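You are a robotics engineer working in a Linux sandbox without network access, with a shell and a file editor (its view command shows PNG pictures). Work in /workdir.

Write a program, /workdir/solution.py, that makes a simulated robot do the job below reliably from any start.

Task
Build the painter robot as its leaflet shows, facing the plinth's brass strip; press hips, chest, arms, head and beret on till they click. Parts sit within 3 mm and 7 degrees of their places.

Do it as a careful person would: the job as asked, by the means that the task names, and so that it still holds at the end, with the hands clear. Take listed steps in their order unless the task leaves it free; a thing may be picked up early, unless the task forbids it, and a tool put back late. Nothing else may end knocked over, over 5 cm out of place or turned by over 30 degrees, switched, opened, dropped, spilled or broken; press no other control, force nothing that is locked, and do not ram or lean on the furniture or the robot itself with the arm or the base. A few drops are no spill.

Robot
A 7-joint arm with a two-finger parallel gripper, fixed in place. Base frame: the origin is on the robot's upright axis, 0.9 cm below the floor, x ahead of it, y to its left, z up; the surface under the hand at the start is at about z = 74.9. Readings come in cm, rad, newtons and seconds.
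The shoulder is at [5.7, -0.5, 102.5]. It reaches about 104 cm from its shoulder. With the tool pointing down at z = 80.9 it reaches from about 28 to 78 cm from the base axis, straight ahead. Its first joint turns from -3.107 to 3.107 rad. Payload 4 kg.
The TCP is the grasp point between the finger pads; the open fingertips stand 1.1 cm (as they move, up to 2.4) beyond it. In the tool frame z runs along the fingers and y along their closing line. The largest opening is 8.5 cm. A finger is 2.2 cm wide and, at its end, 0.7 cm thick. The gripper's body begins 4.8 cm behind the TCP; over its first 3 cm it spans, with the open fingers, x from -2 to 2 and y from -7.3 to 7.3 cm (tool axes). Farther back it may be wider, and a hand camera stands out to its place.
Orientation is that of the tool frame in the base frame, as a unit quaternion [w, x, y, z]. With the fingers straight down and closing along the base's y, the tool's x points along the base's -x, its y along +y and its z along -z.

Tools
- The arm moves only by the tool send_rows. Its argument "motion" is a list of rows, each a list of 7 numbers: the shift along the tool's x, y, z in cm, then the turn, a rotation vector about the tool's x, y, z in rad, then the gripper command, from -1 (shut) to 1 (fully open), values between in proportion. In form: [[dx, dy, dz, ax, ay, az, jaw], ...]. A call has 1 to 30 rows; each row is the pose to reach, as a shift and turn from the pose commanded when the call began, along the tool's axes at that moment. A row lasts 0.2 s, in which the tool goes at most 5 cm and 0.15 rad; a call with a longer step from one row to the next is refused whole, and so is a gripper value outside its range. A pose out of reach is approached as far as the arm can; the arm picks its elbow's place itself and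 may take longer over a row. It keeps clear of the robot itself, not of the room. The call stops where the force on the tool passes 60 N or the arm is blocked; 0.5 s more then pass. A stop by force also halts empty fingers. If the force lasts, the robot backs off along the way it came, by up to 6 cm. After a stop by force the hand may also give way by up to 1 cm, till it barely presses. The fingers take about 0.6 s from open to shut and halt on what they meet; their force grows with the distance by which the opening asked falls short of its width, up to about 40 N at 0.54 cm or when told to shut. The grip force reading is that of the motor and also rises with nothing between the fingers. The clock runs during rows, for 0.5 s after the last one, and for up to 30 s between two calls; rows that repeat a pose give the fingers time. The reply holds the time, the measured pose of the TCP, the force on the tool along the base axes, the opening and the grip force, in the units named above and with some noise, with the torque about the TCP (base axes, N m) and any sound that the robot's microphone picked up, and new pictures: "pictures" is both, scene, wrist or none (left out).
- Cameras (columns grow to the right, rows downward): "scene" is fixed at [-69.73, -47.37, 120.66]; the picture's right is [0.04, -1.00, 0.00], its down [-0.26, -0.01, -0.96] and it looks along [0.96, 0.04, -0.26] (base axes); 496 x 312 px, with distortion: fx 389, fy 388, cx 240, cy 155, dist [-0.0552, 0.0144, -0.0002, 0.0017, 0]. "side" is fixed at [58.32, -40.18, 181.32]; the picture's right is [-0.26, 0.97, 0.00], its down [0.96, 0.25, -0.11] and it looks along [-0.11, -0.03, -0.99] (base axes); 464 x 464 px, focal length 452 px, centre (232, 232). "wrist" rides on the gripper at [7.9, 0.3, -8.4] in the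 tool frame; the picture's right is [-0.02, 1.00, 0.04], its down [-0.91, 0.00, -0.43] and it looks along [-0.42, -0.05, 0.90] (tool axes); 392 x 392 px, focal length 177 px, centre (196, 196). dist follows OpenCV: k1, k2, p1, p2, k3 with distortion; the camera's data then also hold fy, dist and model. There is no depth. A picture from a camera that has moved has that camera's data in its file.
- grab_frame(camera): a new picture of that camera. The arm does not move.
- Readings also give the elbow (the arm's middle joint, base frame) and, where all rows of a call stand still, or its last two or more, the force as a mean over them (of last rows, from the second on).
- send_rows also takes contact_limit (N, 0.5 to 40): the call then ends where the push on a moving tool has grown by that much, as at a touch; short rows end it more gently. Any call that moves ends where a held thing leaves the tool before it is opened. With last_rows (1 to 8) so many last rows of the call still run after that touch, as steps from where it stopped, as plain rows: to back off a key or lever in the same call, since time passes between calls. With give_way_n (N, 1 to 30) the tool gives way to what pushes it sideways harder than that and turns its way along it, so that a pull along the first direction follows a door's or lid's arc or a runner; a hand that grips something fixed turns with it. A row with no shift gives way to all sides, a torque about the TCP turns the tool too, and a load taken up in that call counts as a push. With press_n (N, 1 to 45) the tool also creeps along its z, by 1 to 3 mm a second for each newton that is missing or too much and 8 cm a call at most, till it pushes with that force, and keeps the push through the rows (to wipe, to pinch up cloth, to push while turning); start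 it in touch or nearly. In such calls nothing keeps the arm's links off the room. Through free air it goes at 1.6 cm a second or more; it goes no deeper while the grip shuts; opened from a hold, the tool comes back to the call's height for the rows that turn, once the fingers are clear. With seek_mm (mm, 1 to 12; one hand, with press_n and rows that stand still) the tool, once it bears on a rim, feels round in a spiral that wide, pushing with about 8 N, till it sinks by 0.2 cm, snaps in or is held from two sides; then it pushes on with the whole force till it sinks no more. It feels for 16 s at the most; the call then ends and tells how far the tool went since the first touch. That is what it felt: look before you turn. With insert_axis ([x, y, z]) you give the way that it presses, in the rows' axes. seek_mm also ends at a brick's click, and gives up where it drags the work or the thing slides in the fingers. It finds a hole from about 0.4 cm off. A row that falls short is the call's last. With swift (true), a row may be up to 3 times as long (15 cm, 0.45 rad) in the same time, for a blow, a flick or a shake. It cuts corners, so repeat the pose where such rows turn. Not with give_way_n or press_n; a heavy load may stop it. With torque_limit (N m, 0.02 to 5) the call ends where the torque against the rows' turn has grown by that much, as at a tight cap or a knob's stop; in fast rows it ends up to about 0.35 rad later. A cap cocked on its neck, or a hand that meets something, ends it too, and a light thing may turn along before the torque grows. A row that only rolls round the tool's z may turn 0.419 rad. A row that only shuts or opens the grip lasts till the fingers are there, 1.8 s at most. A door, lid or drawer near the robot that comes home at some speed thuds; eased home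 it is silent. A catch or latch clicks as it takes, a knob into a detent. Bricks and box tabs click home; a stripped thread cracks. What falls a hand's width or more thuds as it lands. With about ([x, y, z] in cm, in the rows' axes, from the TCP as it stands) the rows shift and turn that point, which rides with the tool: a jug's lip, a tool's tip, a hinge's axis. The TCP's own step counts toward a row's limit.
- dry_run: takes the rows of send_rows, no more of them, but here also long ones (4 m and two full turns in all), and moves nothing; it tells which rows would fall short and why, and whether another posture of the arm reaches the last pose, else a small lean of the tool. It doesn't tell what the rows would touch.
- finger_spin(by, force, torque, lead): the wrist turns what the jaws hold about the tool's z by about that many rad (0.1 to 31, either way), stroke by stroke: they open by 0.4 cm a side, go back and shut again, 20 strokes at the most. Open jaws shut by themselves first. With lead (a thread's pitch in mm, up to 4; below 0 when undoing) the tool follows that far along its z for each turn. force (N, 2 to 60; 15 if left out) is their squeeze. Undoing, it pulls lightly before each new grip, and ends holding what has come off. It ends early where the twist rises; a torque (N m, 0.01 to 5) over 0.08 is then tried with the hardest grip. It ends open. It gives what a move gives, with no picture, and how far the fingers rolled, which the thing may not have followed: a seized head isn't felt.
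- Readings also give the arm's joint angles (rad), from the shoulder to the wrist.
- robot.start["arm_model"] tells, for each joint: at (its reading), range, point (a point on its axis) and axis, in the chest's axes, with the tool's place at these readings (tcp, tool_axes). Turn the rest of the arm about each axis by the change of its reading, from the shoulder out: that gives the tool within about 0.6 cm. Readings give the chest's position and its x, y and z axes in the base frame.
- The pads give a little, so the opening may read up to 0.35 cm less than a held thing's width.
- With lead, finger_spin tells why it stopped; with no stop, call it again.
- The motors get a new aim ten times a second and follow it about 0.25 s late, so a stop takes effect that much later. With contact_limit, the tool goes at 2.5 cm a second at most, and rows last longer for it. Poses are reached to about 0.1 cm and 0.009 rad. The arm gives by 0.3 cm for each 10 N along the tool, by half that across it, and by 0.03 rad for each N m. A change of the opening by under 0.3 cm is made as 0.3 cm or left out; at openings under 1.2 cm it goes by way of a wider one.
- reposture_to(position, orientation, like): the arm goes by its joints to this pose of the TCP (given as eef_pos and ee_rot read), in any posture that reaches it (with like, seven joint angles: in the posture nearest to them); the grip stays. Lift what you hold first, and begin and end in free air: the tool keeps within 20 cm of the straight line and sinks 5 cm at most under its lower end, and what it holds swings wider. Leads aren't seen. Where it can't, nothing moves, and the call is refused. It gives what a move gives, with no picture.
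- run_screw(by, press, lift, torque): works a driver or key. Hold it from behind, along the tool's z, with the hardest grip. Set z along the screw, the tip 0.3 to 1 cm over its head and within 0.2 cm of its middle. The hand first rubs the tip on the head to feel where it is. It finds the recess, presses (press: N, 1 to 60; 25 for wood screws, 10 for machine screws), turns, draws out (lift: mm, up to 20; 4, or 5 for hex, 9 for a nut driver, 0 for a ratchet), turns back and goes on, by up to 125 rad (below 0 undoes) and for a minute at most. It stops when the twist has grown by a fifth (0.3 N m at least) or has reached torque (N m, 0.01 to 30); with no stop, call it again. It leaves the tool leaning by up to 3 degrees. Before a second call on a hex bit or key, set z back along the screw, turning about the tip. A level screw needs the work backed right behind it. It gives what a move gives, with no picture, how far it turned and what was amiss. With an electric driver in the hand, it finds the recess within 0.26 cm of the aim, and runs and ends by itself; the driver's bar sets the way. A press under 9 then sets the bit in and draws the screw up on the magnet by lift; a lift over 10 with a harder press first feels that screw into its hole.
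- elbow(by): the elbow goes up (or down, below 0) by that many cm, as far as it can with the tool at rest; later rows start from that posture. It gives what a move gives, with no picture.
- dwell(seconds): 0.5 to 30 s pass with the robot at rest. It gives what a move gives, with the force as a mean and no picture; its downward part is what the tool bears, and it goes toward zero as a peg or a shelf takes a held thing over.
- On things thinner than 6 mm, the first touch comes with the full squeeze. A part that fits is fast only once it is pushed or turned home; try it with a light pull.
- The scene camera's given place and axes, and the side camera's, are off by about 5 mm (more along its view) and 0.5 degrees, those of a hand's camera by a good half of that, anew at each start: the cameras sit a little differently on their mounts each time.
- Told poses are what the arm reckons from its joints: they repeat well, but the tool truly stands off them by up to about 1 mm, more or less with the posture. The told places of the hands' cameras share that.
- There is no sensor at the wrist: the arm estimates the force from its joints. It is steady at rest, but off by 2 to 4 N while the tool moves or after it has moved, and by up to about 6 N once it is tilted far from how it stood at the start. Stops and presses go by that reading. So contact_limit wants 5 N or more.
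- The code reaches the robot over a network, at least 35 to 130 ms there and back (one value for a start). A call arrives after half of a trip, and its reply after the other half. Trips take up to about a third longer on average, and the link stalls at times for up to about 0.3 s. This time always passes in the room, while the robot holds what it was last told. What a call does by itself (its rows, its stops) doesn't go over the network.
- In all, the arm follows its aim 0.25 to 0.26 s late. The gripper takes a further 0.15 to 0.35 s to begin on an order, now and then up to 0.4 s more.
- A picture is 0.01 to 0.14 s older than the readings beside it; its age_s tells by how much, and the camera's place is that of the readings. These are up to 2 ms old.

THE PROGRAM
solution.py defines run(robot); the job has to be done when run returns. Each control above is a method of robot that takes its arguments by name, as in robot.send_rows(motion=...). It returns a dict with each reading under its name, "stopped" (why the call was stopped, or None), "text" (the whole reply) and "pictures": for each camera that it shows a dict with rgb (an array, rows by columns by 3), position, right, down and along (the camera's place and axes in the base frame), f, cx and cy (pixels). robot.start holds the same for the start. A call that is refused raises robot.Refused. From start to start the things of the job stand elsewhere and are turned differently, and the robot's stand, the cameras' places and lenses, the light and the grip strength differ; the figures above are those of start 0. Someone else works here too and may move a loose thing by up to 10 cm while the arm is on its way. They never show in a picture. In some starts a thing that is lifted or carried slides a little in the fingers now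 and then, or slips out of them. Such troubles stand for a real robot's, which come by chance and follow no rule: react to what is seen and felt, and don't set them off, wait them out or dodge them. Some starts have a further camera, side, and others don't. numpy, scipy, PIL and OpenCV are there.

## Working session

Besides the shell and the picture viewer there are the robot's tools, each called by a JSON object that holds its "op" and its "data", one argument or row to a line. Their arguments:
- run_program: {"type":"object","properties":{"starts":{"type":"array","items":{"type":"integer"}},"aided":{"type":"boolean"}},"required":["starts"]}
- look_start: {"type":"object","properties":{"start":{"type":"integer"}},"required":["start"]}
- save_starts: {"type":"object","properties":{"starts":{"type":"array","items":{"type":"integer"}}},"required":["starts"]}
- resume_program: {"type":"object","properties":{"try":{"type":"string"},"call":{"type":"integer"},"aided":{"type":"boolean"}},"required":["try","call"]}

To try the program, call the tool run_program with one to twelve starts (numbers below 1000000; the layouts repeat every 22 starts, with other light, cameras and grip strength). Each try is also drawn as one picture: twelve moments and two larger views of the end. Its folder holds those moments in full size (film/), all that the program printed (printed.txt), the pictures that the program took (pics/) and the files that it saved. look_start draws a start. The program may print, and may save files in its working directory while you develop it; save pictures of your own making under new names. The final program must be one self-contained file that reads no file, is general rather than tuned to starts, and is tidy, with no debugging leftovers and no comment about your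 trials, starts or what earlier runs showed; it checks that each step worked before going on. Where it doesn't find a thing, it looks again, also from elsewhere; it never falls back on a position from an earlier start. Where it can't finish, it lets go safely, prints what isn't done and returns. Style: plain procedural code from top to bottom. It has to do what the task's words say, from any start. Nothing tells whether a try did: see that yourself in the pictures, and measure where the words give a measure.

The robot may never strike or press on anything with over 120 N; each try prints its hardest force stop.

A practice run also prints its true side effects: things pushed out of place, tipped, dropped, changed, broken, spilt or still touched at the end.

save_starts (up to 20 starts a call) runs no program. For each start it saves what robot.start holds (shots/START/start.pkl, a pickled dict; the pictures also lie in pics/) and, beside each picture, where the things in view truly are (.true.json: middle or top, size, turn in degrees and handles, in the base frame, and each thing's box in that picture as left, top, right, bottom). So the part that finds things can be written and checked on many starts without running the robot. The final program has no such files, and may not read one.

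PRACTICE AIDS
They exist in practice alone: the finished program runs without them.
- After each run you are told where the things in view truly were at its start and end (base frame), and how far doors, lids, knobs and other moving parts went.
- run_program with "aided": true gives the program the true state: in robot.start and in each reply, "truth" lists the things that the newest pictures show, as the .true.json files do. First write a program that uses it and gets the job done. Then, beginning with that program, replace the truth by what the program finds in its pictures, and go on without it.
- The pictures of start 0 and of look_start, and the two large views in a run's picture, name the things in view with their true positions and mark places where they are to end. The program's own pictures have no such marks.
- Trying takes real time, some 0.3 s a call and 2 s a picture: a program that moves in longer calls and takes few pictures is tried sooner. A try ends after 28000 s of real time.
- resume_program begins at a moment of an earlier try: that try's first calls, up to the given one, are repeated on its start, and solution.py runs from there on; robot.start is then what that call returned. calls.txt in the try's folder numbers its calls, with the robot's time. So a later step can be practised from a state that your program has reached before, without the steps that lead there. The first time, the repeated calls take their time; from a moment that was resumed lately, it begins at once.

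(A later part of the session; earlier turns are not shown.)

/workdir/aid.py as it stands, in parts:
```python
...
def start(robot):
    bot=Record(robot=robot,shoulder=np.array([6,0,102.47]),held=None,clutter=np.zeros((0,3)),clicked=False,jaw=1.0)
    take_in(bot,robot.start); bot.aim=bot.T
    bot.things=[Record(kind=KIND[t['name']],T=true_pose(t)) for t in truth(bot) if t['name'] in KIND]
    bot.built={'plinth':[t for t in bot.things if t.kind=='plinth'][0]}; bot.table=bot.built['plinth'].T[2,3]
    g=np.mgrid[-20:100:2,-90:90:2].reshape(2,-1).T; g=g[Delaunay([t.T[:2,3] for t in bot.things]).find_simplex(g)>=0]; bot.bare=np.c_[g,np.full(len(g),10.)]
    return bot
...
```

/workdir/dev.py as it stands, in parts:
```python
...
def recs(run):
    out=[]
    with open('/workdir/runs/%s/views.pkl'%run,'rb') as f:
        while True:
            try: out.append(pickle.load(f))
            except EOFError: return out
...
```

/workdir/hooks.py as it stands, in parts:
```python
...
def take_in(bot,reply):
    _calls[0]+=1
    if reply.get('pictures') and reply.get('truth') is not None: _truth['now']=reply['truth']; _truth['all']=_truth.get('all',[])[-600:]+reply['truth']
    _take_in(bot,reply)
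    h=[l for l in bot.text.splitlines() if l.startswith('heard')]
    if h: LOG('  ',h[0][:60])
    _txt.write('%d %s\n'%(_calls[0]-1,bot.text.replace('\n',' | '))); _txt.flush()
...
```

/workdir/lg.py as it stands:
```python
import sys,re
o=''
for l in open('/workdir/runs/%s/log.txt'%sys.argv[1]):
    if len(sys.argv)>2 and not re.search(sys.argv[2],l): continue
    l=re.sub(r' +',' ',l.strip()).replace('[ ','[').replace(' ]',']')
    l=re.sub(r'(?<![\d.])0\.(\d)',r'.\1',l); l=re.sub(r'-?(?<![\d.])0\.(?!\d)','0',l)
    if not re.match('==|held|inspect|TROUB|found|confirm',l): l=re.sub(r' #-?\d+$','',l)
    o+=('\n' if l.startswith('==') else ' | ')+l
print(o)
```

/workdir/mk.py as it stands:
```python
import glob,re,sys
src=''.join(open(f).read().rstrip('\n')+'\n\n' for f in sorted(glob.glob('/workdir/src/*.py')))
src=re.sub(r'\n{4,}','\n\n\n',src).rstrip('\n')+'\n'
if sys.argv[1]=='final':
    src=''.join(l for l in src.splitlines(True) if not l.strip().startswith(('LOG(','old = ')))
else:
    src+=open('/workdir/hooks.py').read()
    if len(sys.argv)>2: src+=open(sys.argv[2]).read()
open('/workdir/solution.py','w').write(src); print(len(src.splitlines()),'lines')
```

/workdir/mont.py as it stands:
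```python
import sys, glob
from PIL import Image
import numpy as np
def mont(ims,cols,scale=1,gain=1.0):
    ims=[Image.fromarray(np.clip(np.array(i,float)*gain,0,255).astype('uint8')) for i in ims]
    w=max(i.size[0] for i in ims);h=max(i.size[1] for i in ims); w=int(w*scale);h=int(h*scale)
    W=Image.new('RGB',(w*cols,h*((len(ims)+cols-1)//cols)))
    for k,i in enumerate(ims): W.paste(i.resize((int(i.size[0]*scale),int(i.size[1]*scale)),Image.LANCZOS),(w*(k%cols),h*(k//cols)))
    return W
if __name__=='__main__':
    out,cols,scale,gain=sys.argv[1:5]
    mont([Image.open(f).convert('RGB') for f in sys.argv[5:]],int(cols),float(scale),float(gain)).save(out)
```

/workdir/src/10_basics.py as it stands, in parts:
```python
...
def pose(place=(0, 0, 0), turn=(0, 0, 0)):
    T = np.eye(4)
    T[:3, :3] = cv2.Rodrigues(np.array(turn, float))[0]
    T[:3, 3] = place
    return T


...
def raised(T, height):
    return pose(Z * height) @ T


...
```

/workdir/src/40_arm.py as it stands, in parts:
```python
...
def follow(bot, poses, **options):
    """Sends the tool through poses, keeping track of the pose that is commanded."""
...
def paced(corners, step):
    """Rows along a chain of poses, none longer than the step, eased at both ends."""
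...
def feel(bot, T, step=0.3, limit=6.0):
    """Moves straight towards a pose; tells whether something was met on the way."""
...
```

{"op": "run_program", "data": {
  "starts": [55,60,63,51,54,50,65,56,58,45],
  "aided": true
}}

```text
start 55: the program ran to its end; ended at 1337 s after 708 calls; force stops 0; side effects: none; picture: runs/020_start55/film.png
truly, at the start (base frame, cm): maquette plinth middle [66.7, -39.4, 79.4], turned -37.0 degrees; robot boot middle [53.1, -21.2, 75.4], turned 1.0 degrees; robot leg middle [44.8, -36.6, 76.5], turned 102.0 degrees; robot boot middle [72.6, -28.1, 75.4], turned -178.0 degrees; robot leg middle [47.0, -17.1, 76.5], turned 38.0 degrees; ribbed waist ring middle [52.3, -55.1, 75.0], turned -131.0 degrees; robot collar middle [49.3, -50.9, 74.7], turned 41.0 degrees; tiny paint pot middle [76.2, -33.8, 75.4], turned 130.0 degrees; tiny paintbrush middle [63.1, -22.1, 78.4], turned -21.0 degrees; robot hip block middle [42.5, -48.7, 76.0], turned -83.0 degrees; robot chest middle [81.4, -21.4, 76.3], turned -153.0 degrees; robot arm with a fist middle [54.4, -33.6, 75.2], turned -54.0 degrees; robot arm with a flat hand middle [32.8, -39.2, 75.2], turned -112.0 degrees; robot head middle [55.8, -10.0, 76.6], turned -143.0 degrees; robot beret middle [45.9, -25.8, 75.3], turned 14.0 degrees; brush stand middle [63.1, -22.1, 75.2], turned 33.0 degrees
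truly, at the end (base frame, cm): maquette plinth middle [64.5, -38.1, 79.4], turned -59.0 degrees; robot boot middle [63.0, -36.8, 77.6], turned -57.0 degrees; robot leg middle [65.7, -39.5, 81.1], turned 144.0 degrees; robot boot middle [64.9, -40.1, 77.6], turned -60.0 degrees; robot leg middle [63.8, -36.4, 81.1], turned -2.0 degrees; ribbed waist ring middle [64.7, -37.9, 86.6], turned -129.0 degrees; robot collar middle [64.8, -37.9, 93.1], turned 27.0 degrees; tiny paint pot middle [61.8, -44.6, 92.4], turned -173.0 degrees; tiny paintbrush middle [57.9, -37.0, 94.6], turned -36.0 degrees; robot hip block middle [64.7, -38.0, 86.0], turned -59.0 degrees; robot chest middle [64.7, -38.0, 91.1], turned -60.0 degrees; robot arm with a fist middle [60.3, -35.6, 91.6], turned -60.0 degrees; robot arm with a flat hand middle [64.3, -43.2, 91.6], turned -60.0 degrees; robot head middle [64.7, -38.0, 96.0], turned -59.0 degrees; robot beret middle [64.8, -38.0, 98.8], turned -91.0 degrees
the arm stopped in row 1: the arm was blocked; the commanded pose is now the measured one
the chest slipped from the fingers
the arm with the flat hand sits in its place, but no click was heard
The painter robot is built.

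start 60: the program ran to its end; ended at 1308 s after 674 calls; force stops 0; side effects: none; picture: runs/020_start60/film.png
truly, at the start (base frame, cm): maquette plinth middle [74.9, -4.6, 78.5], turned 36.0 degrees; robot boot middle [30.6, -17.7, 74.5], turned 42.0 degrees; robot leg middle [42.2, -6.6, 75.6], turned 125.0 degrees; robot boot middle [46.5, -37.6, 74.5], turned -36.0 degrees; robot leg middle [49.2, -16.5, 75.6], turned 9.0 degrees; ribbed waist ring middle [65.6, -14.1, 74.1], turned -164.0 degrees; robot collar middle [19.4, -23.0, 73.8], turned 45.0 degrees; tiny paint pot middle [56.7, -32.9, 74.5], turned 135.0 degrees; tiny paintbrush middle [69.8, 4.7, 77.5], turned 42.0 degrees; robot hip block middle [65.6, 13.8, 75.1], turned -176.0 degrees; robot chest middle [55.6, -10.7, 75.4], turned 125.0 degrees; robot arm with a fist middle [53.4, -23.5, 74.3], turned 141.0 degrees; robot arm with a flat hand middle [29.0, -29.5, 74.3], turned 32.0 degrees; robot head middle [37.7, -26.4, 75.7], turned 102.0 degrees; robot beret middle [46.5, -21.2, 74.4], turned -131.0 degrees; brush stand middle [69.8, 4.7, 74.3], turned 42.0 degrees
truly, at the end (base frame, cm): maquette plinth middle [74.9, -4.6, 78.5], turned 36.0 degrees; robot boot middle [73.7, -6.3, 76.7], turned 35.0 degrees; robot leg middle [73.2, -5.6, 80.2], turned 48.0 degrees; robot boot middle [76.8, -4.1, 76.7], turned 37.0 degrees; robot leg middle [76.3, -3.3, 80.2], turned -14.0 degrees; ribbed waist ring middle [74.7, -4.5, 85.7], turned -105.0 degrees; robot collar middle [74.7, -4.4, 92.2], turned -169.0 degrees; tiny paint pot middle [81.6, -6.6, 91.7], turned 128.0 degrees; tiny paintbrush middle [74.3, -11.4, 93.7], turned 61.0 degrees; robot hip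 block middle [74.7, -4.4, 85.1], turned 36.0 degrees; robot chest middle [74.7, -4.4, 90.2], turned 35.0 degrees; robot arm with a fist middle [72.8, -9.1, 90.7], turned 35.0 degrees; robot arm with a flat hand middle [80.0, -4.4, 90.7], turned 35.0 degrees; robot head middle [74.7, -4.4, 95.1], turned 35.0 degrees; robot beret middle [74.7, -4.4, 97.8], turned 174.0 degrees
the palm slipped from the fingers
The painter robot is built.

start 63: the program ran to its end; ended at 1271 s after 666 calls; force stops 0; side effects: none; picture: runs/020_start63/film.png
truly, at the start (base frame, cm): maquette plinth middle [62.3, -37.3, 78.4], turned -138.0 degrees; robot boot middle [51.4, -43.3, 74.4], turned 108.0 degrees; robot leg middle [32.4, -37.6, 75.5], turned -82.0 degrees; robot boot middle [56.9, -16.9, 74.4], turned 158.0 degrees; robot leg middle [41.7, -28.2, 75.5], turned -172.0 degrees; ribbed waist ring middle [39.8, -56.7, 74.0], turned -126.0 degrees; robot collar middle [82.7, -30.5, 73.7], turned 112.0 degrees; tiny paint pot middle [53.7, -32.5, 74.4], turned 26.0 degrees; tiny paintbrush middle [78.2, -15.4, 77.4], turned 33.0 degrees; robot hip block middle [47.6, -57.2, 75.0], turned -126.0 degrees; robot chest middle [69.8, -25.9, 75.3], turned 65.0 degrees; robot arm with a fist middle [39.8, -35.2, 74.2], turned -80.0 degrees; robot arm with a flat hand middle [35.3, -45.0, 74.2], turned -137.0 degrees; robot head middle [76.7, -34.0, 75.6], turned 129.0 degrees; robot beret middle [52.3, -22.7, 74.3], turned 156.0 degrees
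truly, at the end (base frame, cm): maquette plinth middle [62.3, -37.3, 78.4], turned -138.0 degrees; robot boot middle [63.2, -35.5, 76.6], turned -137.0 degrees; robot leg middle [63.9, -36.1, 80.1], turned 77.0 degrees; robot boot middle [60.5, -38.0, 76.6], turned -140.0 degrees; robot leg middle [61.1, -38.7, 80.1], turned -85.0 degrees; ribbed waist ring middle [62.5, -37.4, 85.6], turned -114.0 degrees; robot collar middle [62.5, -37.5, 92.1], turned 137.0 degrees; tiny paint pot middle [55.4, -36.1, 91.6], turned 25.0 degrees; tiny paintbrush middle [62.0, -30.6, 93.6], turned -1.0 degrees; robot hip block middle [62.5, -37.5, 85.0], turned -138.0 degrees; robot chest middle [62.5, -37.5, 90.1], turned -138.0 degrees; robot arm with a fist middle [63.9, -32.6, 90.6], turned -138.0 degrees; robot arm with a flat hand middle [57.3, -38.1, 90.6], turned -138.0 degrees; robot head middle [62.5, -37.5, 95.0], turned -137.0 degrees; robot beret middle [62.5, -37.5, 97.7], turned -161.0 degrees
the hips slipped from the fingers
the hips slipped from the fingers
the hips slipped from the fingers
The painter robot is built.

start 51: the program ran to its end; ended at 1117 s after 596 calls; force stops 0; side effects: none; picture: runs/020_start51/film.png
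truly, at the start (base frame, cm): maquette plinth middle [34.5, -58.4, 79.2], turned -19.0 degrees; robot boot middle [36.3, -39.0, 75.2], turned 37.0 degrees; robot leg middle [9.2, -56.5, 76.3], turned 84.0 degrees; robot boot middle [14.7, -37.1, 75.2], turned -111.0 degrees; robot leg middle [27.0, -34.3, 76.3], turned -110.0 degrees; ribbed waist ring middle [7.8, -42.6, 74.8], turned 62.0 degrees; robot collar middle [16.9, -54.9, 74.5], turned 31.0 degrees; tiny paint pot middle [43.7, -33.1, 75.2], turned 77.0 degrees; tiny paintbrush middle [56.3, -34.6, 77.8], turned 66.0 degrees; robot hip block middle [-0.3, -51.6, 75.8], turned -42.0 degrees; robot chest middle [17.2, -46.9, 76.1], turned -69.0 degrees; robot arm with a fist middle [56.0, -61.5, 75.0], turned 80.0 degrees; robot arm with a flat hand middle [47.0, -55.6, 75.0], turned -34.0 degrees; robot head middle [1.8, -45.0, 76.4], turned 142.0 degrees; robot beret middle [50.3, -42.7, 75.1], turned -105.0 degrees; brush stand middle [54.1, -36.0, 75.0], turned 32.0 degrees
truly, at the end (base frame, cm): maquette plinth middle [34.5, -58.4, 79.2], turned -19.0 degrees; robot boot middle [32.5, -58.5, 77.4], turned -20.0 degrees; robot leg middle [32.9, -57.6, 80.9], turned 153.0 degrees; robot boot middle [36.1, -59.7, 77.4], turned -18.0 degrees; robot leg middle [36.4, -58.8, 80.9], turned -70.0 degrees; ribbed waist ring middle [34.7, -58.2, 86.4], turned 180.0 degrees; robot collar middle [34.7, -58.2, 92.9], turned 89.0 degrees; tiny paint pot middle [36.8, -65.0, 92.5], turned 97.0 degrees; tiny paintbrush middle [28.8, -61.9, 94.5], turned -33.0 degrees; robot hip block middle [34.6, -58.2, 85.8], turned -19.0 degrees; robot chest middle [34.6, -58.2, 90.9], turned -19.0 degrees; robot arm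 with a fist middle [29.7, -59.3, 91.5], turned -19.0 degrees; robot arm with a flat hand middle [37.7, -62.4, 91.5], turned -19.0 degrees; robot head middle [34.6, -58.2, 95.9], turned -19.0 degrees; robot beret middle [34.6, -58.2, 98.6], turned -95.0 degrees
The painter robot is built.

start 54: the program ran to its end; ended at 1264 s after 660 calls; force stops 0; side effects: none; picture: runs/020_start54/film.png
truly, at the start (base frame, cm): maquette plinth middle [28.8, -60.6, 79.2], turned -1.0 degrees; robot boot middle [44.5, -61.8, 75.2], turned -49.0 degrees; robot leg middle [40.9, -39.9, 76.3], turned 103.0 degrees; robot boot middle [28.4, -40.4, 75.2], turned 111.0 degrees; robot leg middle [6.5, -58.6, 76.3], turned 70.0 degrees; ribbed waist ring middle [12.2, -62.6, 74.8], turned -84.0 degrees; robot collar middle [4.4, -76.9, 74.5], turned 54.0 degrees; tiny paint pot middle [12.5, -57.7, 75.2], turned 163.0 degrees; tiny paintbrush middle [9.8, -44.2, 77.8], turned 143.0 degrees; robot hip block middle [41.8, -53.5, 75.8], turned 29.0 degrees; robot chest middle [53.6, -64.6, 76.1], turned 93.0 degrees; robot arm with a fist middle [50.2, -40.7, 75.0], turned -75.0 degrees; robot arm with a flat hand middle [17.1, -66.9, 75.0], turned 7.0 degrees; robot head middle [49.6, -46.8, 76.4], turned -159.0 degrees; robot beret middle [19.8, -40.9, 75.1], turned 160.0 degrees; brush stand middle [8.9, -46.6, 75.0], turned 23.0 degrees
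truly, at the end (base frame, cm): maquette plinth middle [29.0, -60.4, 79.2], turned -1.0 degrees; robot boot middle [27.1, -61.1, 77.4], turned 0.0 degrees; robot leg middle [27.1, -60.2, 80.9], turned 145.0 degrees; robot boot middle [30.8, -61.2, 77.4], turned -1.0 degrees; robot leg middle [30.8, -60.2, 80.9], turned 162.0 degrees; ribbed waist ring middle [28.9, -60.2, 86.4], turned -41.0 degrees; robot collar middle [29.0, -60.2, 92.9], turned 167.0 degrees; tiny paint pot middle [33.2, -66.0, 92.4], turned -18.0 degrees; tiny paintbrush middle [24.6, -65.6, 94.4], turned -172.0 degrees; robot hip block middle [29.0, -60.2, 85.8], turned -1.0 degrees; robot chest middle [29.0, -60.2, 90.9], turned 0.0 degrees; robot arm with a fist middle [24.7, -62.8, 91.4], turned 0.0 degrees; robot arm with a flat hand middle [33.3, -63.2, 91.4], turned 0.0 degrees; robot head middle [29.0, -60.2, 95.9], turned -1.0 degrees; robot beret middle [29.0, -60.2, 98.6], turned -128.0 degrees; brush stand middle [8.9, -46.6, 75.0], turned 23.0 degrees
the head did not find its place
The painter robot is built.

start 50: the program ran to its end; ended at 1289 s after 686 calls; force stops 0; side effects: none; picture: runs/020_start50/film.png
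truly, at the start (base frame, cm): maquette plinth middle [26.8, -50.7, 78.8], turned -77.0 degrees; robot boot middle [18.7, -56.0, 74.8], turned 99.0 degrees; robot leg middle [52.6, -56.0, 75.9], turned 73.0 degrees; robot boot middle [41.5, -64.0, 74.8], turned -146.0 degrees; robot leg middle [39.8, -69.2, 75.9], turned 141.0 degrees; ribbed waist ring middle [21.3, -40.8, 74.4], turned -34.0 degrees; robot collar middle [63.2, -37.3, 74.1], turned 110.0 degrees; tiny paint pot middle [3.0, -50.7, 74.8], turned 150.0 degrees; tiny paintbrush middle [57.0, -35.3, 77.8], turned 40.0 degrees; robot hip block middle [29.4, -38.9, 75.4], turned -5.0 degrees; robot chest middle [46.1, -38.6, 75.7], turned 85.0 degrees; robot arm with a fist middle [21.9, -64.7, 74.6], turned -161.0 degrees; robot arm with a flat hand middle [7.4, -59.1, 74.6], turned 30.0 degrees; robot head middle [15.1, -49.1, 76.0], turned -162.0 degrees; robot beret middle [15.6, -41.0, 74.7], turned -120.0 degrees; brush stand middle [57.0, -35.3, 74.6], turned 39.0 degrees
truly, at the end (base frame, cm): maquette plinth middle [26.7, -50.7, 78.8], turned -77.0 degrees; robot boot middle [26.5, -52.7, 77.0], turned -77.0 degrees; robot leg middle [27.4, -52.5, 80.5], turned 53.0 degrees; robot boot middle [25.6, -49.0, 77.0], turned -77.0 degrees; robot leg middle [26.5, -48.9, 80.5], turned -12.0 degrees; ribbed waist ring middle [27.0, -50.6, 86.0], turned -111.0 degrees; robot collar middle [27.0, -50.6, 92.5], turned 51.0 degrees; tiny paint pot middle [22.3, -56.1, 92.0], turned 166.0 degrees; tiny paintbrush middle [20.7, -47.7, 94.0], turned 65.0 degrees; robot hip block middle [27.0, -50.7, 85.4], turned -77.0 degrees; robot chest middle [27.0, -50.7, 90.5], turned -77.0 degrees; robot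 arm with a fist middle [23.4, -47.1, 91.0], turned -77.0 degrees; robot arm with a flat hand middle [25.0, -55.5, 91.0], turned -77.0 degrees; robot head middle [27.0, -50.7, 95.4], turned -77.0 degrees; robot beret middle [27.0, -50.7, 98.2], turned -73.0 degrees
the leg has moved
the chest slipped from the fingers
The painter robot is built.

start 65: the program ran to its end; ended at 1230 s after 643 calls; force stops 0; side effects: none; picture: runs/020_start65/film.png
truly, at the start (base frame, cm): maquette plinth middle [34.5, -55.6, 79.1], turned 177.0 degrees; robot boot middle [33.1, -44.5, 75.1], turned -4.0 degrees; robot leg middle [34.0, -36.9, 76.2], turned -33.0 degrees; robot boot middle [16.3, -55.8, 75.1], turned -46.0 degrees; robot leg middle [45.9, -67.2, 76.2], turned -42.0 degrees; ribbed waist ring middle [9.0, -60.3, 74.7], turned 167.0 degrees; robot collar middle [36.6, -65.1, 74.4], turned 141.0 degrees; tiny paint pot middle [58.1, -43.3, 75.1], turned 157.0 degrees; tiny paintbrush middle [67.3, -40.8, 78.1], turned 100.0 degrees; robot hip block middle [48.3, -52.1, 75.7], turned -84.0 degrees; robot chest middle [62.5, -67.7, 76.0], turned -65.0 degrees; robot arm with a fist middle [10.7, -47.8, 74.9], turned 147.0 degrees; robot arm with a flat hand middle [12.3, -38.2, 74.9], turned -65.0 degrees; robot head middle [20.9, -63.3, 76.3], turned -143.0 degrees; robot beret middle [27.4, -45.7, 75.0], turned -13.0 degrees; mini lamp middle [-13.3, -67.2, 76.1], turned -162.0 degrees
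truly, at the end (base frame, cm): maquette plinth middle [34.5, -55.6, 79.1], turned 178.0 degrees; robot boot middle [36.4, -55.0, 77.3], turned 178.0 degrees; robot leg middle [32.6, -55.8, 80.8], turned 13.0 degrees; robot boot middle [32.6, -54.8, 77.3], turned 180.0 degrees; robot leg middle [36.4, -55.9, 80.8], turned 12.0 degrees; ribbed waist ring middle [34.6, -55.8, 86.3], turned 174.0 degrees; robot collar middle [34.5, -55.9, 92.9], turned 140.0 degrees; tiny paint pot middle [30.5, -49.9, 92.4], turned 100.0 degrees; tiny paintbrush middle [39.1, -50.6, 94.4], turned 56.0 degrees; robot hip block middle [34.5, -55.8, 85.7], turned 178.0 degrees; robot chest middle [34.5, -55.8, 90.9], turned 177.0 degrees; robot arm with a fist middle [38.9, -53.4, 91.4], turned 177.0 degrees; robot arm with a flat hand middle [30.4, -52.7, 91.4], turned 177.0 degrees; robot head middle [34.5, -55.8, 95.8], turned 177.0 degrees; robot beret middle [34.5, -55.8, 98.5], turned -29.0 degrees
the collar has moved
The painter robot is built.

start 56: the program ran to its end; ended at 1194 s after 650 calls; force stops 0; side effects: none; picture: runs/020_start56/film.png
truly, at the start (base frame, cm): maquette plinth middle [16.1, -60.0, 79.5], turned 180.0 degrees; robot boot middle [12.1, -69.1, 75.4], turned -98.0 degrees; robot leg middle [15.8, -50.2, 76.5], turned 175.0 degrees; robot boot middle [22.3, -72.4, 75.4], turned 174.0 degrees; robot leg middle [22.6, -48.9, 76.5], turned -6.0 degrees; ribbed waist ring middle [-2.7, -50.1, 75.0], turned -46.0 degrees; robot collar middle [12.9, -43.4, 74.7], turned 59.0 degrees; tiny paint pot middle [7.2, -74.7, 75.4], turned 144.0 degrees; tiny paintbrush middle [40.0, -46.7, 78.4], turned 114.0 degrees; robot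 hip block middle [33.0, -67.3, 76.0], turned 62.0 degrees; robot chest middle [44.8, -58.6, 76.3], turned -130.0 degrees; robot arm with a fist middle [7.3, -50.5, 75.2], turned -140.0 degrees; robot arm with a flat hand middle [0.5, -58.1, 75.2], turned 22.0 degrees; robot head middle [-0.7, -71.8, 76.6], turned -116.0 degrees; robot beret middle [40.8, -71.6, 75.3], turned 95.0 degrees
truly, at the end (base frame, cm): maquette plinth middle [16.1, -60.0, 79.5], turned 180.0 degrees; robot boot middle [14.2, -59.3, 77.6], turned 179.0 degrees; robot leg middle [18.0, -60.3, 81.1], turned -108.0 degrees; robot boot middle [18.0, -59.4, 77.6], turned -179.0 degrees; robot leg middle [14.2, -60.3, 81.1], turned 66.0 degrees; ribbed waist ring middle [16.2, -60.3, 86.7], turned 46.0 degrees; robot collar middle [16.1, -60.3, 93.2], turned 102.0 degrees; tiny paint pot middle [11.8, -54.5, 92.7], turned 71.0 degrees; tiny paintbrush middle [20.4, -54.9, 94.7], turned 68.0 degrees; robot hip block middle [16.1, -60.3, 86.1], turned 180.0 degrees; robot chest middle [16.1, -60.3, 91.2], turned 180.0 degrees; robot arm with a fist middle [20.4, -57.6, 91.7], turned 180.0 degrees; robot arm with a flat hand middle [11.9, -57.3, 91.7], turned 180.0 degrees; robot head middle [16.1, -60.3, 96.1], turned 179.0 degrees; robot beret middle [16.1, -60.3, 98.8], turned 166.0 degrees
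The painter robot is built.

start 58: the program ran to its end; ended at 1107 s after 600 calls; force stops 0; side effects: none; picture: runs/020_start58/film.png
truly, at the start (base frame, cm): maquette plinth middle [47.9, -33.6, 79.0], turned 149.0 degrees; robot boot middle [49.3, -53.4, 75.0], turned 125.0 degrees; robot leg middle [27.7, -20.8, 76.1], turned -128.0 degrees; robot boot middle [67.9, 5.9, 75.0], turned -6.0 degrees; robot leg middle [55.9, -17.7, 76.1], turned -46.0 degrees; ribbed waist ring middle [53.4, -11.8, 74.6], turned 35.0 degrees; robot collar middle [36.7, -49.0, 74.3], turned 155.0 degrees; tiny paint pot middle [29.8, -33.0, 75.0], turned 80.0 degrees; tiny paintbrush middle [51.1, 1.8, 78.0], turned 91.0 degrees; robot hip block middle [66.5, -4.4, 75.6], turned -157.0 degrees; robot chest middle [66.6, -25.0, 75.9], turned 29.0 degrees; robot arm with a fist middle [22.3, -29.8, 74.8], turned -7.0 degrees; robot arm with a flat hand middle [46.5, -8.2, 74.8], turned 84.0 degrees; robot head middle [35.3, -42.9, 76.2], turned -173.0 degrees; robot beret middle [38.8, -18.5, 74.9], turned -50.0 degrees; leaflet middle [77.2, -41.1, 87.1], turned -136.0 degrees
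truly, at the end (base frame, cm): maquette plinth middle [47.9, -33.6, 79.0], turned 149.0 degrees; robot boot middle [49.9, -34.0, 77.2], turned 150.0 degrees; robot leg middle [49.4, -34.8, 80.7], turned -118.0 degrees; robot boot middle [46.6, -32.1, 77.2], turned 150.0 degrees; robot leg middle [46.1, -32.9, 80.7], turned -48.0 degrees; ribbed waist ring middle [47.7, -33.9, 86.3], turned 16.0 degrees; robot collar middle [47.7, -33.8, 92.8], turned -129.0 degrees; tiny paint pot middle [47.1, -26.7, 92.3], turned 21.0 degrees; tiny paintbrush middle [54.2, -31.5, 94.3], turned 80.0 degrees; robot hip block middle [47.8, -33.8, 85.7], turned 149.0 degrees; robot chest middle [47.8, -33.8, 90.8], turned 149.0 degrees; robot arm with a fist middle [52.8, -33.8, 91.3], turned 149.0 degrees; robot arm with a flat hand middle [45.6, -29.1, 91.3], turned 149.0 degrees; robot head middle [47.8, -33.8, 95.7], turned 148.0 degrees; robot beret middle [47.8, -33.8, 98.4], turned -80.0 degrees; brush stand middle [51.1, 1.7, 74.8], turned 91.0 degrees
The painter robot is built.

start 45: the program ran to its end; ended at 1243 s after 668 calls; force stops 0; side effects: none; picture: runs/020_start45/film.png
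truly, at the start (base frame, cm): maquette plinth middle [60.4, -24.0, 80.0], turned -129.0 degrees; robot boot middle [28.9, -23.4, 76.0], turned -134.0 degrees; robot leg middle [45.7, -18.4, 77.1], turned 175.0 degrees; robot boot middle [43.4, -31.4, 76.0], turned 89.0 degrees; robot leg middle [48.6, -43.2, 77.1], turned -121.0 degrees; ribbed waist ring middle [32.5, -17.3, 75.6], turned 48.0 degrees; robot collar middle [50.8, -16.4, 75.3], turned 153.0 degrees; tiny paint pot middle [52.4, 8.4, 76.0], turned -122.0 degrees; tiny paintbrush middle [58.5, 1.8, 79.0], turned -89.0 degrees; robot hip block middle [68.4, -14.0, 76.6], turned 19.0 degrees; robot chest middle [74.3, 9.0, 76.9], turned 119.0 degrees; robot arm with a fist middle [49.6, -38.8, 75.8], turned 94.0 degrees; robot arm with a flat hand middle [34.8, -37.4, 75.8], turned 14.0 degrees; robot head middle [63.4, 18.9, 77.2], turned 70.0 degrees; robot beret middle [51.4, -0.7, 75.9], turned 102.0 degrees; mini lamp middle [33.2, -61.7, 77.0], turned -87.0 degrees
truly, at the end (base frame, cm): maquette plinth middle [60.4, -24.0, 80.0], turned -129.0 degrees; robot boot middle [58.6, -25.0, 78.2], turned -129.0 degrees; robot leg middle [61.8, -22.6, 81.7], turned -110.0 degrees; robot boot middle [61.0, -22.1, 78.2], turned -130.0 degrees; robot leg middle [59.4, -25.5, 81.7], turned 8.0 degrees; ribbed waist ring middle [60.6, -24.1, 87.3], turned 130.0 degrees; robot collar middle [60.6, -24.1, 93.8], turned 158.0 degrees; tiny paint pot middle [53.5, -23.7, 93.3], turned 135.0 degrees; tiny paintbrush middle [59.2, -17.3, 95.3], turned -148.0 degrees; robot hip block middle [60.6, -24.1, 86.7], turned -129.0 degrees; robot chest middle [60.6, -24.1, 91.8], turned -130.0 degrees; robot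 arm with a fist middle [61.3, -19.1, 92.3], turned -131.0 degrees; robot arm with a flat hand middle [55.5, -25.5, 92.3], turned -131.0 degrees; robot head middle [60.6, -24.1, 96.7], turned -129.0 degrees; robot beret middle [60.6, -24.1, 99.4], turned 121.0 degrees
The painter robot is built.
```

```bash
cd /workdir; sort -k3 -n /tmp/mem.txt | tail -1; python lg.py 020_start55 | grep "flat hand" | sed 's/figure[^|]*| //g; s/Q [^|]*| //g' | cut -c1-1700; grep -B3 "TROUBLE.*blocked" runs/020_start55/log.txt | cut -c1-150; grep -B1 "was blocked" runs/020_start55/texts.txt | cut -c1-420; grep -B3 "TROUBLE" runs/020_start63/log.txt | grep "plan\|TROU" | cut -c1-100; cat runs/020_*/log.txt | grep "  Q" | awk '{print $2,$3}' | sort -n | head -4 | tr '\n' ';'
```

```text
Mem:            3984        2835         677          13         705        1149
== arm with the flat hand 861.9 #124 | found palm q.79 E(.02 -.04 .02 y0 t0) .92 .0 .01 #127 | plan True 1.6 15.9 tilts .52 .52 | confirm [.11 -.05 0] .9 .68 #128 | gripped 1.6 [.07 0 .08] bias [-.01 0 .11] [0 .011 0] | carrier [-.03 -.02 0] chest q.80 E(.00 -.10 .14 y0 t0) | held [.04 -.01 -.12] [-.001 .004 .001] .48 palm q.79 E(-.01 -.04 .10 y0 t0) #130 | touch True .24 [0 .02] [.1 -1.6 .1] | carrier [0 -.03 0] chest q.80 E(-.01 -.13 .14 y0 t0) | held [0 .02 -.03] [0 -.005 .003] .47 palm q.79 E(-.06 -.02 .12 y0 t0) #131 | touch True .17 [.01 0] [-.7 -1.4 .1] | seek .93 [.02 -.03] it sank and bears again, or is held from t [0 -2.5 .1] | down True .16 [.4 -2.5 -.3] | inspect [.02 .07 .1] [.058 .007 -.002] .94 palm q.76 E(.03 .04 .06 y0 t-2) #133 | press [.12 -.06 0] [-.3 2.1 2.9] False stopped in row 2: the arm was | off [-.06 .13 .29] [-.001 .003 0] [-.368 .904 .668 .84 -.6 1.204 -.255] | inspect [-.01 .09 .1] [.057 -.001 .008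] .93 palm q.76 E(.05 .03 .07 y1 t-2) #135 | press [.24 -.06 .01] [-2.2 .9 4.4] False stopped in row 2: the arm was | off [-.05 .16 .36] [-.001 .005 -.002] [-.382 .899 .618 .838 -.552 1.192 -.276] | inspect [-.03 .08 .12] [.058 -.004 .007] .93 palm q.77 E(.07 .03 .08 y1 t-2) #137 | press [.15 -.09 .01] [-.6 -.8 5.] False stopped in row 2: the arm was | off [-.05 .06 .37] [-.002 .001 .002] [-.405 .895 .565 .824 -.513 1.19 -.293] | inspect [.01 .07 .11] [.058 0 .004] .93 palm q.77 E(.07 .00 .07 y1 t-2) #139
  confirm [-0.04  0.   -0.  ] 0.94 0.73 #25
  gripped 4.68 [0.06 0.05 0.11] bias [ 0.01  0.11 -0.02] [-0.018 -0.001 -0.002] #26
  off [-0.56 -0.55  2.29] [ 0.035 -0.024 -0.002] [-0.532  1.155  0.124  0.586 -0.077  1.398  1.112] #26
  TROUBLE the arm stopped in row 1: the arm was blocked; the commanded pose is now the measured one [ 64.7 -37.8   8.9] #26
67 time: 180.3 | eef_pos: [64.42, -38.03, 83.18] | ee_rot: [0.014, 0.966, 0.256, -0.012] | force: [-0.8, -2.0, -8.7] | ft_torque: [0.24, 0.18, 0.12] | finger_gap: 4.6 | gripper_force: 31.5 | joint angles: [-0.532, 1.155, 0.124, 0.586, -0.077, 1.398, 1.112] | elbow: [38.89, -20.02, 119.4] | joints allow a turn about the tool's z of: [4.363, -2.094] | chest position: [0.02, -0.01, 102.48] | chest axes: [[1.0, 0.0, -0.0
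68 time: 181.6 | eef_pos: [64.71, -37.82, 83.15] | ee_rot: [0.014, 0.966, 0.259, -0.009] | force: [1.9, -1.5, -4.8] | ft_torque: [0.12, 0.12, 0.12] | finger_gap: 4.6 | gripper_force: 32.0 | joint angles: [-0.531, 1.157, 0.117, 0.583, -0.077, 1.396, 1.114] | elbow: [39.01, -20.0, 119.3] | joints allow a turn about the tool's z of: [4.363, -2.094] | chest position: [0.03, -0.0, 102.48] | chest axes: [[1.0, 0.0, -0.0002
--
487 time: 947.4 | eef_pos: [66.44, -41.32, 95.23] | ee_rot: [0.004, 0.835, -0.525, 0.165] | force: [-9.6, 5.8, 40.6] | ft_torque: [0.14, -0.01, 0.0] | finger_gap: 0.0 | gripper_force: 30.3 | joint angles: [-0.36, 0.92, 0.67, 0.88, -0.616, 1.159, -0.236] | elbow: [37.29, -12.5, 127.7] | joints allow a turn about the tool's z of: [2.967, -3.84] | chest position: [-0.09, 0.06, 102.51] | chest axes: [[1.0, 0.0, 0.0012], 
488 time: 948.9 | eef_pos: [66.5, -41.29, 95.39] | ee_rot: [0.003, 0.835, -0.525, 0.164] | force: [-0.3, 2.1, 2.9] | ft_torque: [-0.17, 0.05, -0.12] | finger_gap: 0.0 | gripper_force: 29.4 | joint angles: [-0.363, 0.916, 0.663, 0.876, -0.611, 1.164, -0.239] | elbow: [37.2, -12.51, 127.81] | joints allow a turn about the tool's z of: [2.967, -3.665] | chest position: [-0.01, -0.01, 102.47] | chest axes: [[1.0, 0.0, 0.
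--
513 time: 982.3 | eef_pos: [66.43, -41.2, 95.25] | ee_rot: [0.005, 0.835, -0.525, 0.165] | force: [-9.5, 7.4, 42.6] | ft_torque: [0.15, 0.16, -0.05] | finger_gap: 0.0 | gripper_force: 27.4 | joint angles: [-0.374, 0.911, 0.62, 0.878, -0.567, 1.148, -0.26] | elbow: [36.9, -12.79, 128.0] | joints allow a turn about the tool's z of: [2.967, -3.84] | chest position: [-0.12, 0.08, 102.48] | chest axes: [[1.0, 0.0, 0.0012]
514 time: 983.7 | eef_pos: [66.55, -41.26, 95.38] | ee_rot: [0.004, 0.835, -0.526, 0.163] | force: [-2.2, 0.9, 4.4] | ft_torque: [0.11, -0.12, -0.03] | finger_gap: 0.0 | gripper_force: 26.8 | joint angles: [-0.377, 0.909, 0.614, 0.873, -0.562, 1.154, -0.264] | elbow: [36.81, -12.9, 128.0] | joints allow a turn about the tool's z of: [2.967, -3.665] | chest position: [-0.03, 0.01, 102.48] | chest axes: [[1.0, 0.0, 0.0
--
538 time: 1016.3 | eef_pos: [66.5, -41.26, 95.23] | ee_rot: [0.003, 0.836, -0.524, 0.163] | force: [-8.7, 6.4, 41.9] | ft_torque: [0.2, 0.24, -0.02] | finger_gap: 0.0 | gripper_force: 29.4 | joint angles: [-0.396, 0.908, 0.569, 0.867, -0.527, 1.145, -0.276] | elbow: [36.5, -13.42, 128.08] | joints allow a turn about the tool's z of: [2.967, -3.84] | chest position: [-0.1, 0.07, 102.47] | chest axes: [[1.0, 0.0, 0.001
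539 time: 1017.7 | eef_pos: [66.59, -41.33, 95.39] | ee_rot: [0.002, 0.836, -0.524, 0.164] | force: [-0.6, -0.8, 5.0] | ft_torque: [0.2, 0.17, 0.02] | finger_gap: 0.0 | gripper_force: 30.1 | joint angles: [-0.4, 0.906, 0.562, 0.864, -0.522, 1.148, -0.278] | elbow: [36.37, -13.5, 128.2] | joints allow a turn about the tool's z of: [2.967, -3.665] | chest position: [0.01, 0.02, 102.49] | chest axes: [[1.0, 0.0, 0.0002]
  plan False 7.0 13.1 tilts 0.7 0.87 #59
  TROUBLE the hips slipped from the fingers [ 48.  -57.4   6.8] #61
  plan True 1.0 3.6 tilts 0.17 0.17 #70
  TROUBLE the hips slipped from the fingers [ 55.4 -54.9  17.2] #72
  plan True 1.0 3.3 tilts 0.17 0.17 #81
  TROUBLE the hips slipped from the fingers [ 56.9 -53.4  21.7] #83
0.34 2.1;0.36 2.5;0.37 0.8;0.39 2.3;
```

```bash
cd /workdir && cat > tx.py <<'E'
import sys,re
L=open('/workdir/runs/%s/texts.txt'%sys.argv[1]).read().splitlines()
for l in L[int(sys.argv[2]):int(sys.argv[3])+1]:
    print(' '.join(re.sub(r'^(eef_pos|force|finger_gap): ','',p).replace(', ',' ')[:170] for p in l.split(' | ') if not re.match('ee_rot|ft_torque|gripper_force|joint angles|elbow|joints allow|chest',p)))
E
python tx.py 020_start55 63 70; grep -h "  press" runs/020_start55/log.txt | grep True | cut -c1-60; python lg.py 020_start54 | grep "== head" | sed 's/figure[^|]*| //g; s/Q [^|]*| //g; s/carrier \[[^]]*\]//g; s/held \[[^]]*\] \[[^]]*\]//g; s/ q\.[0-9]*//g' | cut -c1-1500
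```

```text
63 time: 174.3 [66.81 -39.32 83.01] [1.4 -0.6 -0.7] 5.88
64 time: 176.0 [66.75 -39.21 83.0] [5.5 -2.0 0.5] mean force: [4.33 -1.37 0.17] 4.68
65 time: 176.8 [66.75 -39.21 83.0] [5.5 -1.8 0.6] mean force: [5.51 -1.84 0.55] 4.68
66 time: 178.5 [66.56 -39.07 83.23] [4.3 -0.7 -10.7] 4.6
67 time: 180.3 [64.42 -38.03 83.18] [-0.8 -2.0 -8.7] 4.6
68 time: 181.6 [64.71 -37.82 83.15] [1.9 -1.5 -4.8] 4.6 stops so far: 1 stopped in row 1: the arm was blocked; the commanded pose is now the measured one
69 time: 183.2 [64.74 -37.9 83.09] [2.4 -1.5 -2.4] 4.6 stops so far: 1 stopped in row 5: the force on the tool changed by as much as was asked; the commanded pose now lies on the row's line as far along as the tool got
70 time: 185.2 [64.73 -37.88 83.1] [2.7 -2.0 -2.7] 4.6 stops so far: 1 stopped in row 7: the force on the tool changed by as much as was asked; the commanded pose now lies on the row's line as far along as the tool got
  press [ 0.01 -0.01 -0.12] [ 0.5 -2.1 16.1] True  #79
  press [ 0.01 -0.03 -0.17] [-9.7  7.1 36.2] True  #112
  press [ 0.04 -0.02 -0.16] [-7.9  5.5 45.6] True  #122
  press [ 0.01 -0.02 -0.47] [-3.4 -1.4 11.3] True  #154
  press [-0.03  0.02 -0.17] [-2.4  0.  19.2] True  #162
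== head 814.9 #124 | found head E(-.14 -.04 -.03 y0 t0) .94 .0 -.01 #127 | plan True 4.0 .8 tilts .0 .0 | confirm [.03 0 0] .98 .85 #128 | gripped 4.0 [0 .02 -.01] bias [.01 .01 .02] [-.001 .015 0] |  chest E(-.16 .08 .10 y0 t0) |  .6 head E(-.08 -.05 -.01 y0 t0) #130 | touch True .35 [.01 -.08] [-1.1 2.1 .3] |  chest E(-.17 .06 .10 y0 t0) |  .52 head E(-.12 .01 -.02 y0 t-1) #131 | touch True .23 [.04 -.05] [0 1.8 .6] | seek .23 [-.65 .31] [6.3 -5.2 6.1] |  chest E(-.05 -.06 -.10 y-2 t-2) |  .55 head E(-.10 -.04 .07 y-0 t-1) #132 | off [.21 .13 .61] [-.008 .006 0] [-1.068 .887 .497 .745 -.396 1.571 -1.752] | off [.32 .01 .09] [-.006 .006 .006] [-1.072 .887 .499 .728 -.396 1.587 -1.758] | touch True .05 [0 .02] [-1. 1. .1] | seek .39 [.2 -.12] [6.4 -3.7 6.1] |  chest E(-.07 .02 .00 y-1 t0) |  .57 head E(-.07 .01 .00 y-1 t-1) #133 | off [.58 .1 .43] [-.01 .018 .006] [-1.07 .902 .501 .714 -.394 1.588 -1.77] | off [.06 -.03 .22] [.002 0 -.002] [-1.066 .892 .494 .724 -.403 1.571 -1.761] | touch True .09 [-.01 -.01] [-.7 0 1.8] | seek .3 [-.01 -.14] [-1.6 5.5 5.2] |  chest E(-.11 .05 .00 y-0 t0) |  .43 head E(-.10 -.05 -.03 y-0 t-0) #134 | off [-.05 -.15 .4] [0 0 -.002] [-1.079 .934 .492 .641 -.403 1.632 -1.784] | touch True .29 [-.01 -.04] [-1.3 1.4 0] | seek .44 [-.23 .12] [6.7 -4.6 4.8] | TROUBLE the head did not find its place [28.6 -60.2 23.4] #134 | off [-.69 .3 .36] [-.004 -.019 .007] [-.932 .75 .047 1.644 -.045 .766 -.054] |  .5 head E(-.06 -.01 .11 y-0 t-0) #135
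== head 976.5 #138 | found head E(-.07 .03 -.02 y1 t0) .93 .0 .0 #141 | plan True 4.0 .7 tilts .0 .0 | confirm [-.04 .06 0] .98 .83 #142 | gripped 4.0 [-.04 0 .03] bias [.03 -.01 -.02] [.002 .008 .001] |  chest E(-.06 .05 .10 y-0 t0) |  .57 head E(.01 -.02 -.01 y0 t1) #144 | touch True .35 [0 -.02] [-1.2 1.5 -.6] |  chest E(-.12 .07 .10 y0 t0) |  .57 head E(-.05 .03 .02 y-0 t-0) #145 | touch True .23 [.01 -.01] [-1.5 .1 0] | seek .37 [-.08 .21] [5.7 -5.5 5.6] |  chest E(-.06 .00 .00 y-1 t-1) |  .49 head E(-.06 -.03 -.03 y-1 t-0) #146 | off [.34 .08 .44] [-.008 .006 .002] [-1.025 .911 .63 .73 -.501 1.602 -1.721] | off [.2 .17 .16] [-.004 0 .002] [-1.025 .902 .628 .738 -.504 1.597 -1.721] | touch True .35 [.02 -.06] [-.8 .4 0] | seek .53 [.09 -.3] [-1.4 5.7 5.6] | down True .44 [-2.1 4. .5] | heard: snap | press [-.01 -.02 -.7] [-2.4 10.1 23.8] True | off [.14 -.16 -.04] [.002 .004 0] [-1.079 .953 .613 .48 -.492 1.782 -1.791] | inspect [.05 0 -.12] [.003 .001 .028] .96 head E(-.14 -.01 .03 y1 t0) #148
```

```bash
cd /workdir && export OMP_NUM_THREADS=1 && python - <<'E'
from dev import *
print(recs('020_start54')[130]['call'])
E
cat > x1.py <<'E'

def run(robot):
    bot = Record(robot=robot, shoulder=np.add(robot.start['chest position'], (6, 0, 0)), held=None, jaw=-1.0, clicked=False)
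    take_in(bot, robot.start); bot.aim = T0 = bot.T
    for dy in np.arange(-3,4)*0.1:
        o=''
        for dx in np.arange(-3,4)*0.1:
            T=pose((dx,dy,0))@T0
            follow(bot,[raised(bot.aim,T0[2,3]+0.7-bot.aim[2,3])]*2+[raised(T,0.7)]*2)
            met=feel(bot,raised(T,-0.5),0.15,5); d1=T0[2,3]-bot.T[2,3]; s='%5.2f'%d1
            if met:
                follow(bot,paced([bot.aim,raised(T,-d1-0.55)],0.15)); s+='>%5.2f/%2.0f'%(T0[2,3]-bot.T[2,3],bot.force[2])
            o+='%-15s'%s
        print(o)
E
python mk.py dev x1.py
```

```text
462
2016 lines
```

```bash
cd /workdir && python tx.py 020_start54 461 465 | cut -c1-100; sed -n 462,464p runs/020_start54/calls.txt
```

```text
461 time: 846.8 [28.72 -60.32 99.79] [-1.6 0.6 -1.4] mean force: [-1.52 0.63 -1.5] 4.0
462 time: 847.9 [28.77 -60.35 98.38] [-1.6 1.4 -1.5] 4.0
463 time: 850.4 [28.75 -60.36 97.55] [-0.6 2.0 0.1] 4.0 stopped in row 9: the force on the tool chan
464 time: 852.1 [28.75 -60.38 97.5] [-1.1 2.1 0.3] 4.0 stopped in row 5: the force on the tool chang
465 time: 852.8 [28.75 -60.38 97.57] [-1.2 1.8 0.0] mean force: [-1.14 1.83 -0.07] 4.0
462 847.9 s send_rows
463 850.4 s send_rows
464 852.1 s send_rows
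```

{"op": "resume_program", "data": {
  "try": "020_start54",
  "call": 464
}}

```text
start 54: the program ran to its end; ended at 1165 s after 199 calls; force stops 0; side effects: mq head is still touched; picture: runs/021_start54/film.png
truly, at the start (base frame, cm): maquette plinth middle [28.8, -60.6, 79.2], turned -1.0 degrees; robot boot middle [44.5, -61.8, 75.2], turned -49.0 degrees; robot leg middle [40.9, -39.9, 76.3], turned 103.0 degrees; robot boot middle [28.4, -40.4, 75.2], turned 111.0 degrees; robot leg middle [6.5, -58.6, 76.3], turned 70.0 degrees; ribbed waist ring middle [12.2, -62.6, 74.8], turned -84.0 degrees; robot collar middle [4.4, -76.9, 74.5], turned 54.0 degrees; tiny paint pot middle [12.5, -57.7, 75.2], turned 163.0 degrees; tiny paintbrush middle [9.8, -44.2, 77.8], turned 143.0 degrees; robot hip block middle [41.8, -53.5, 75.8], turned 29.0 degrees; robot chest middle [53.6, -64.6, 76.1], turned 93.0 degrees; robot arm with a fist middle [50.2, -40.7, 75.0], turned -75.0 degrees; robot arm with a flat hand middle [17.1, -66.9, 75.0], turned 7.0 degrees; robot head middle [49.6, -46.8, 76.4], turned -159.0 degrees; robot beret middle [19.8, -40.9, 75.1], turned 160.0 degrees; brush stand middle [8.9, -46.6, 75.0], turned 23.0 degrees
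truly, at the end (base frame, cm): maquette plinth middle [28.8, -60.6, 79.2], turned -1.0 degrees; robot boot middle [26.9, -61.3, 77.4], turned 0.0 degrees; robot leg middle [27.0, -60.3, 80.9], turned 145.0 degrees; robot boot middle [30.7, -61.4, 77.4], turned -1.0 degrees; robot leg middle [30.7, -60.4, 80.9], turned 163.0 degrees; ribbed waist ring middle [28.9, -60.4, 86.4], turned -39.0 degrees; robot collar middle [28.8, -60.4, 92.9], turned 172.0 degrees; tiny paint pot middle [12.5, -57.7, 75.2], turned 163.0 degrees; tiny paintbrush middle [9.8, -44.2, 77.8], turned 143.0 degrees; robot hip block middle [28.9, -60.4, 85.8], turned -1.0 degrees; robot chest middle [28.9, -60.4, 90.9], turned -1.0 degrees; robot arm with a fist middle [24.5, -63.0, 91.4], turned 0.0 degrees; robot arm with a flat hand middle [33.1, -63.4, 91.4], turned -1.0 degrees; robot head middle [29.1, -60.1, 97.0], turned 0.0 degrees; robot beret middle [19.8, -40.9, 75.1], turned 160.0 degrees; leaflet middle [33.0, -86.1, 87.3], turned -171.0 degrees
-0.25>-0.24/ 6 -0.24>-0.24/ 5 -0.18>-0.13/ 6 -0.12>-0.12/ 5 -0.12>-0.13/ 7 -0.23>-0.23/ 7 -0.24>-0.24/ 6 
-0.15>-0.15/ 7 -0.08>-0.08/ 7 -0.08>-0.08/ 7 -0.07>-0.05/ 7 -0.09>-0.09/ 7 -0.12>-0.12/ 7 -0.23>-0.23/ 6 
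-0.23>-0.22/ 7 -0.07>-0.07/ 6 -0.09>-0.07/ 7 -0.07>-0.05/ 7 -0.07>-0.06/ 7 -0.09>-0.09/ 7 -0.23>-0.23/ 6 
-0.09>-0.08/ 6 -0.05>-0.03/ 6 -0.02>-0.01/ 7 -0.06> 0.05/ 6 -0.04>-0.01/ 7 -0.06>-0.04/ 6 -0.17>-0.10/ 5 
-0.22>-0.21/ 5 -0.11>-0.08/ 5 -0.04> 0.02/ 6 -0.01> 0.08/ 6 -0.06> 0.01/ 6 -0.07>-0.04/ 6 -0.24>-0.24/ 6 
-0.25>-0.24/ 6 -0.08>-0.06/ 6 -0.02> 0.02/ 5 -0.05> 0.00/ 6 -0.06>-0.05/ 6 -0.08>-0.06/ 5 -0.22>-0.22/ 6 
-0.14>-0.09/ 5 -0.24>-0.24/ 5 -0.11>-0.06/ 5 -0.08>-0.04/ 5 -0.07>-0.07/ 5 -0.12>-0.09/ 6 -0.23>-0.23/ 6
```

```bash
cd /workdir && cat > touches.sh <<'E'
for r in runs/$1*; do awk -v R=${r#*start} 'BEGIN{printf "%s ",R} /^==/{n=$2 $3 $5; gsub(/[0-9.#]/,"",n); s=""} /touch /{s=s substr($2,1,1) $3 " "} /seek/{s=s "S" $2 " "} /  down/{ if (s ~ /T/ || n=="head") printf "%s:%sd%s | ", n, s, $3}' $r/log.txt; echo; done
E
bash touches.sh 020
```

```text
45 chest:T0.28 F0.89 d0.08 | armwithfist:T0.37 T0.26 S1.01 d0.09 | armwithflat:T0.33 F0.84 d0.1 | head:T0.25 T0.23 S0.68 d0.49 | paintpot:T0.64 d-0.02 | brush:T0.26 T0.22 S1.77 d-0.22 | 
50 rightleg:T0.13 T0.25 S5.89 d-0.11 | head:T0.3 T0.27 S0.65 d0.51 | beret:T0.49 d0.26 | 
51 waistring:T0.27 F0.83 d-0.09 | head:F0.46 T0.09 S0.57 d0.55 | 
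54 head:T0.35 T0.23 S0.37 T0.35 S0.53 d0.44 | 
55 armwithflat:T0.24 T0.17 S0.93 d0.16 | head:F0.45 T0.09 S0.6 d0.54 | 
56 head:T0.36 T0.25 S0.78 d0.46 | paintpot:T0.55 d0.08 | 
58 waistring:T0.24 T0.2 S2.86 d-0.06 | chest:T0.07 F0.79 d0.17 | head:T0.27 T0.25 S0.64 d0.47 | beret:T0.61 d0.13 | paintpot:T0.52 d0.11 | 
60 collar:T0.25 T0.03 S0.58 d1.61 | head:T0.31 T0.25 S0.37 T0.19 S0.48 T0.31 S0.54 d0.42 | 
63 armwithflat:T0.26 T0.23 S0.96 d0.11 | head:F0.57 d0.29 | paintpot:T-0.43 F0.75 d-0.13 | brush:T0.19 T0.21 S1.8 d-0.26 | 
65 armwithflat:T0.3 F0.93 d0.17 | head:T0.39 T0.27 S0.72 d0.43 | brush:T0.27 T0.24 S1.81 d-0.27 | 
```

```bash
cd /workdir && cat > x1.py <<'E'

def run(robot):
    bot = Record(robot=robot, shoulder=np.add(robot.start['chest position'], (6, 0, 0)), held=None, jaw=-1.0, clicked=False)
    take_in(bot, robot.start); bot.aim = T0 = bot.T
    for dx,dy,n in ((.35,.35,5),(.2,-.1,4),(-.15,.1,4),(0,0,4),(0,.07,7)):
        T=pose((dx,dy,0))@T0
        follow(bot,[raised(bot.aim,T0[2,3]+1.5-bot.aim[2,3])]*2+[raised(T,1.5),raised(T,0.7),raised(T,0.7)])
        met=feel(bot,raised(T,-0.5),0.15,5); d1=T0[2,3]-bot.T[2,3]; s='%5.2f'%d1
        for k in range(n):
            follow(bot,[raised(T,-d1-0.35*(k+1))]*2); s+=' %5.2f/%2.0f%s'%(T0[2,3]-bot.T[2,3],bot.force[2],'c'*bot.clicked)
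        print(dx,dy,s)
E
python mk.py dev x1.py
```

```text
2013 lines
```

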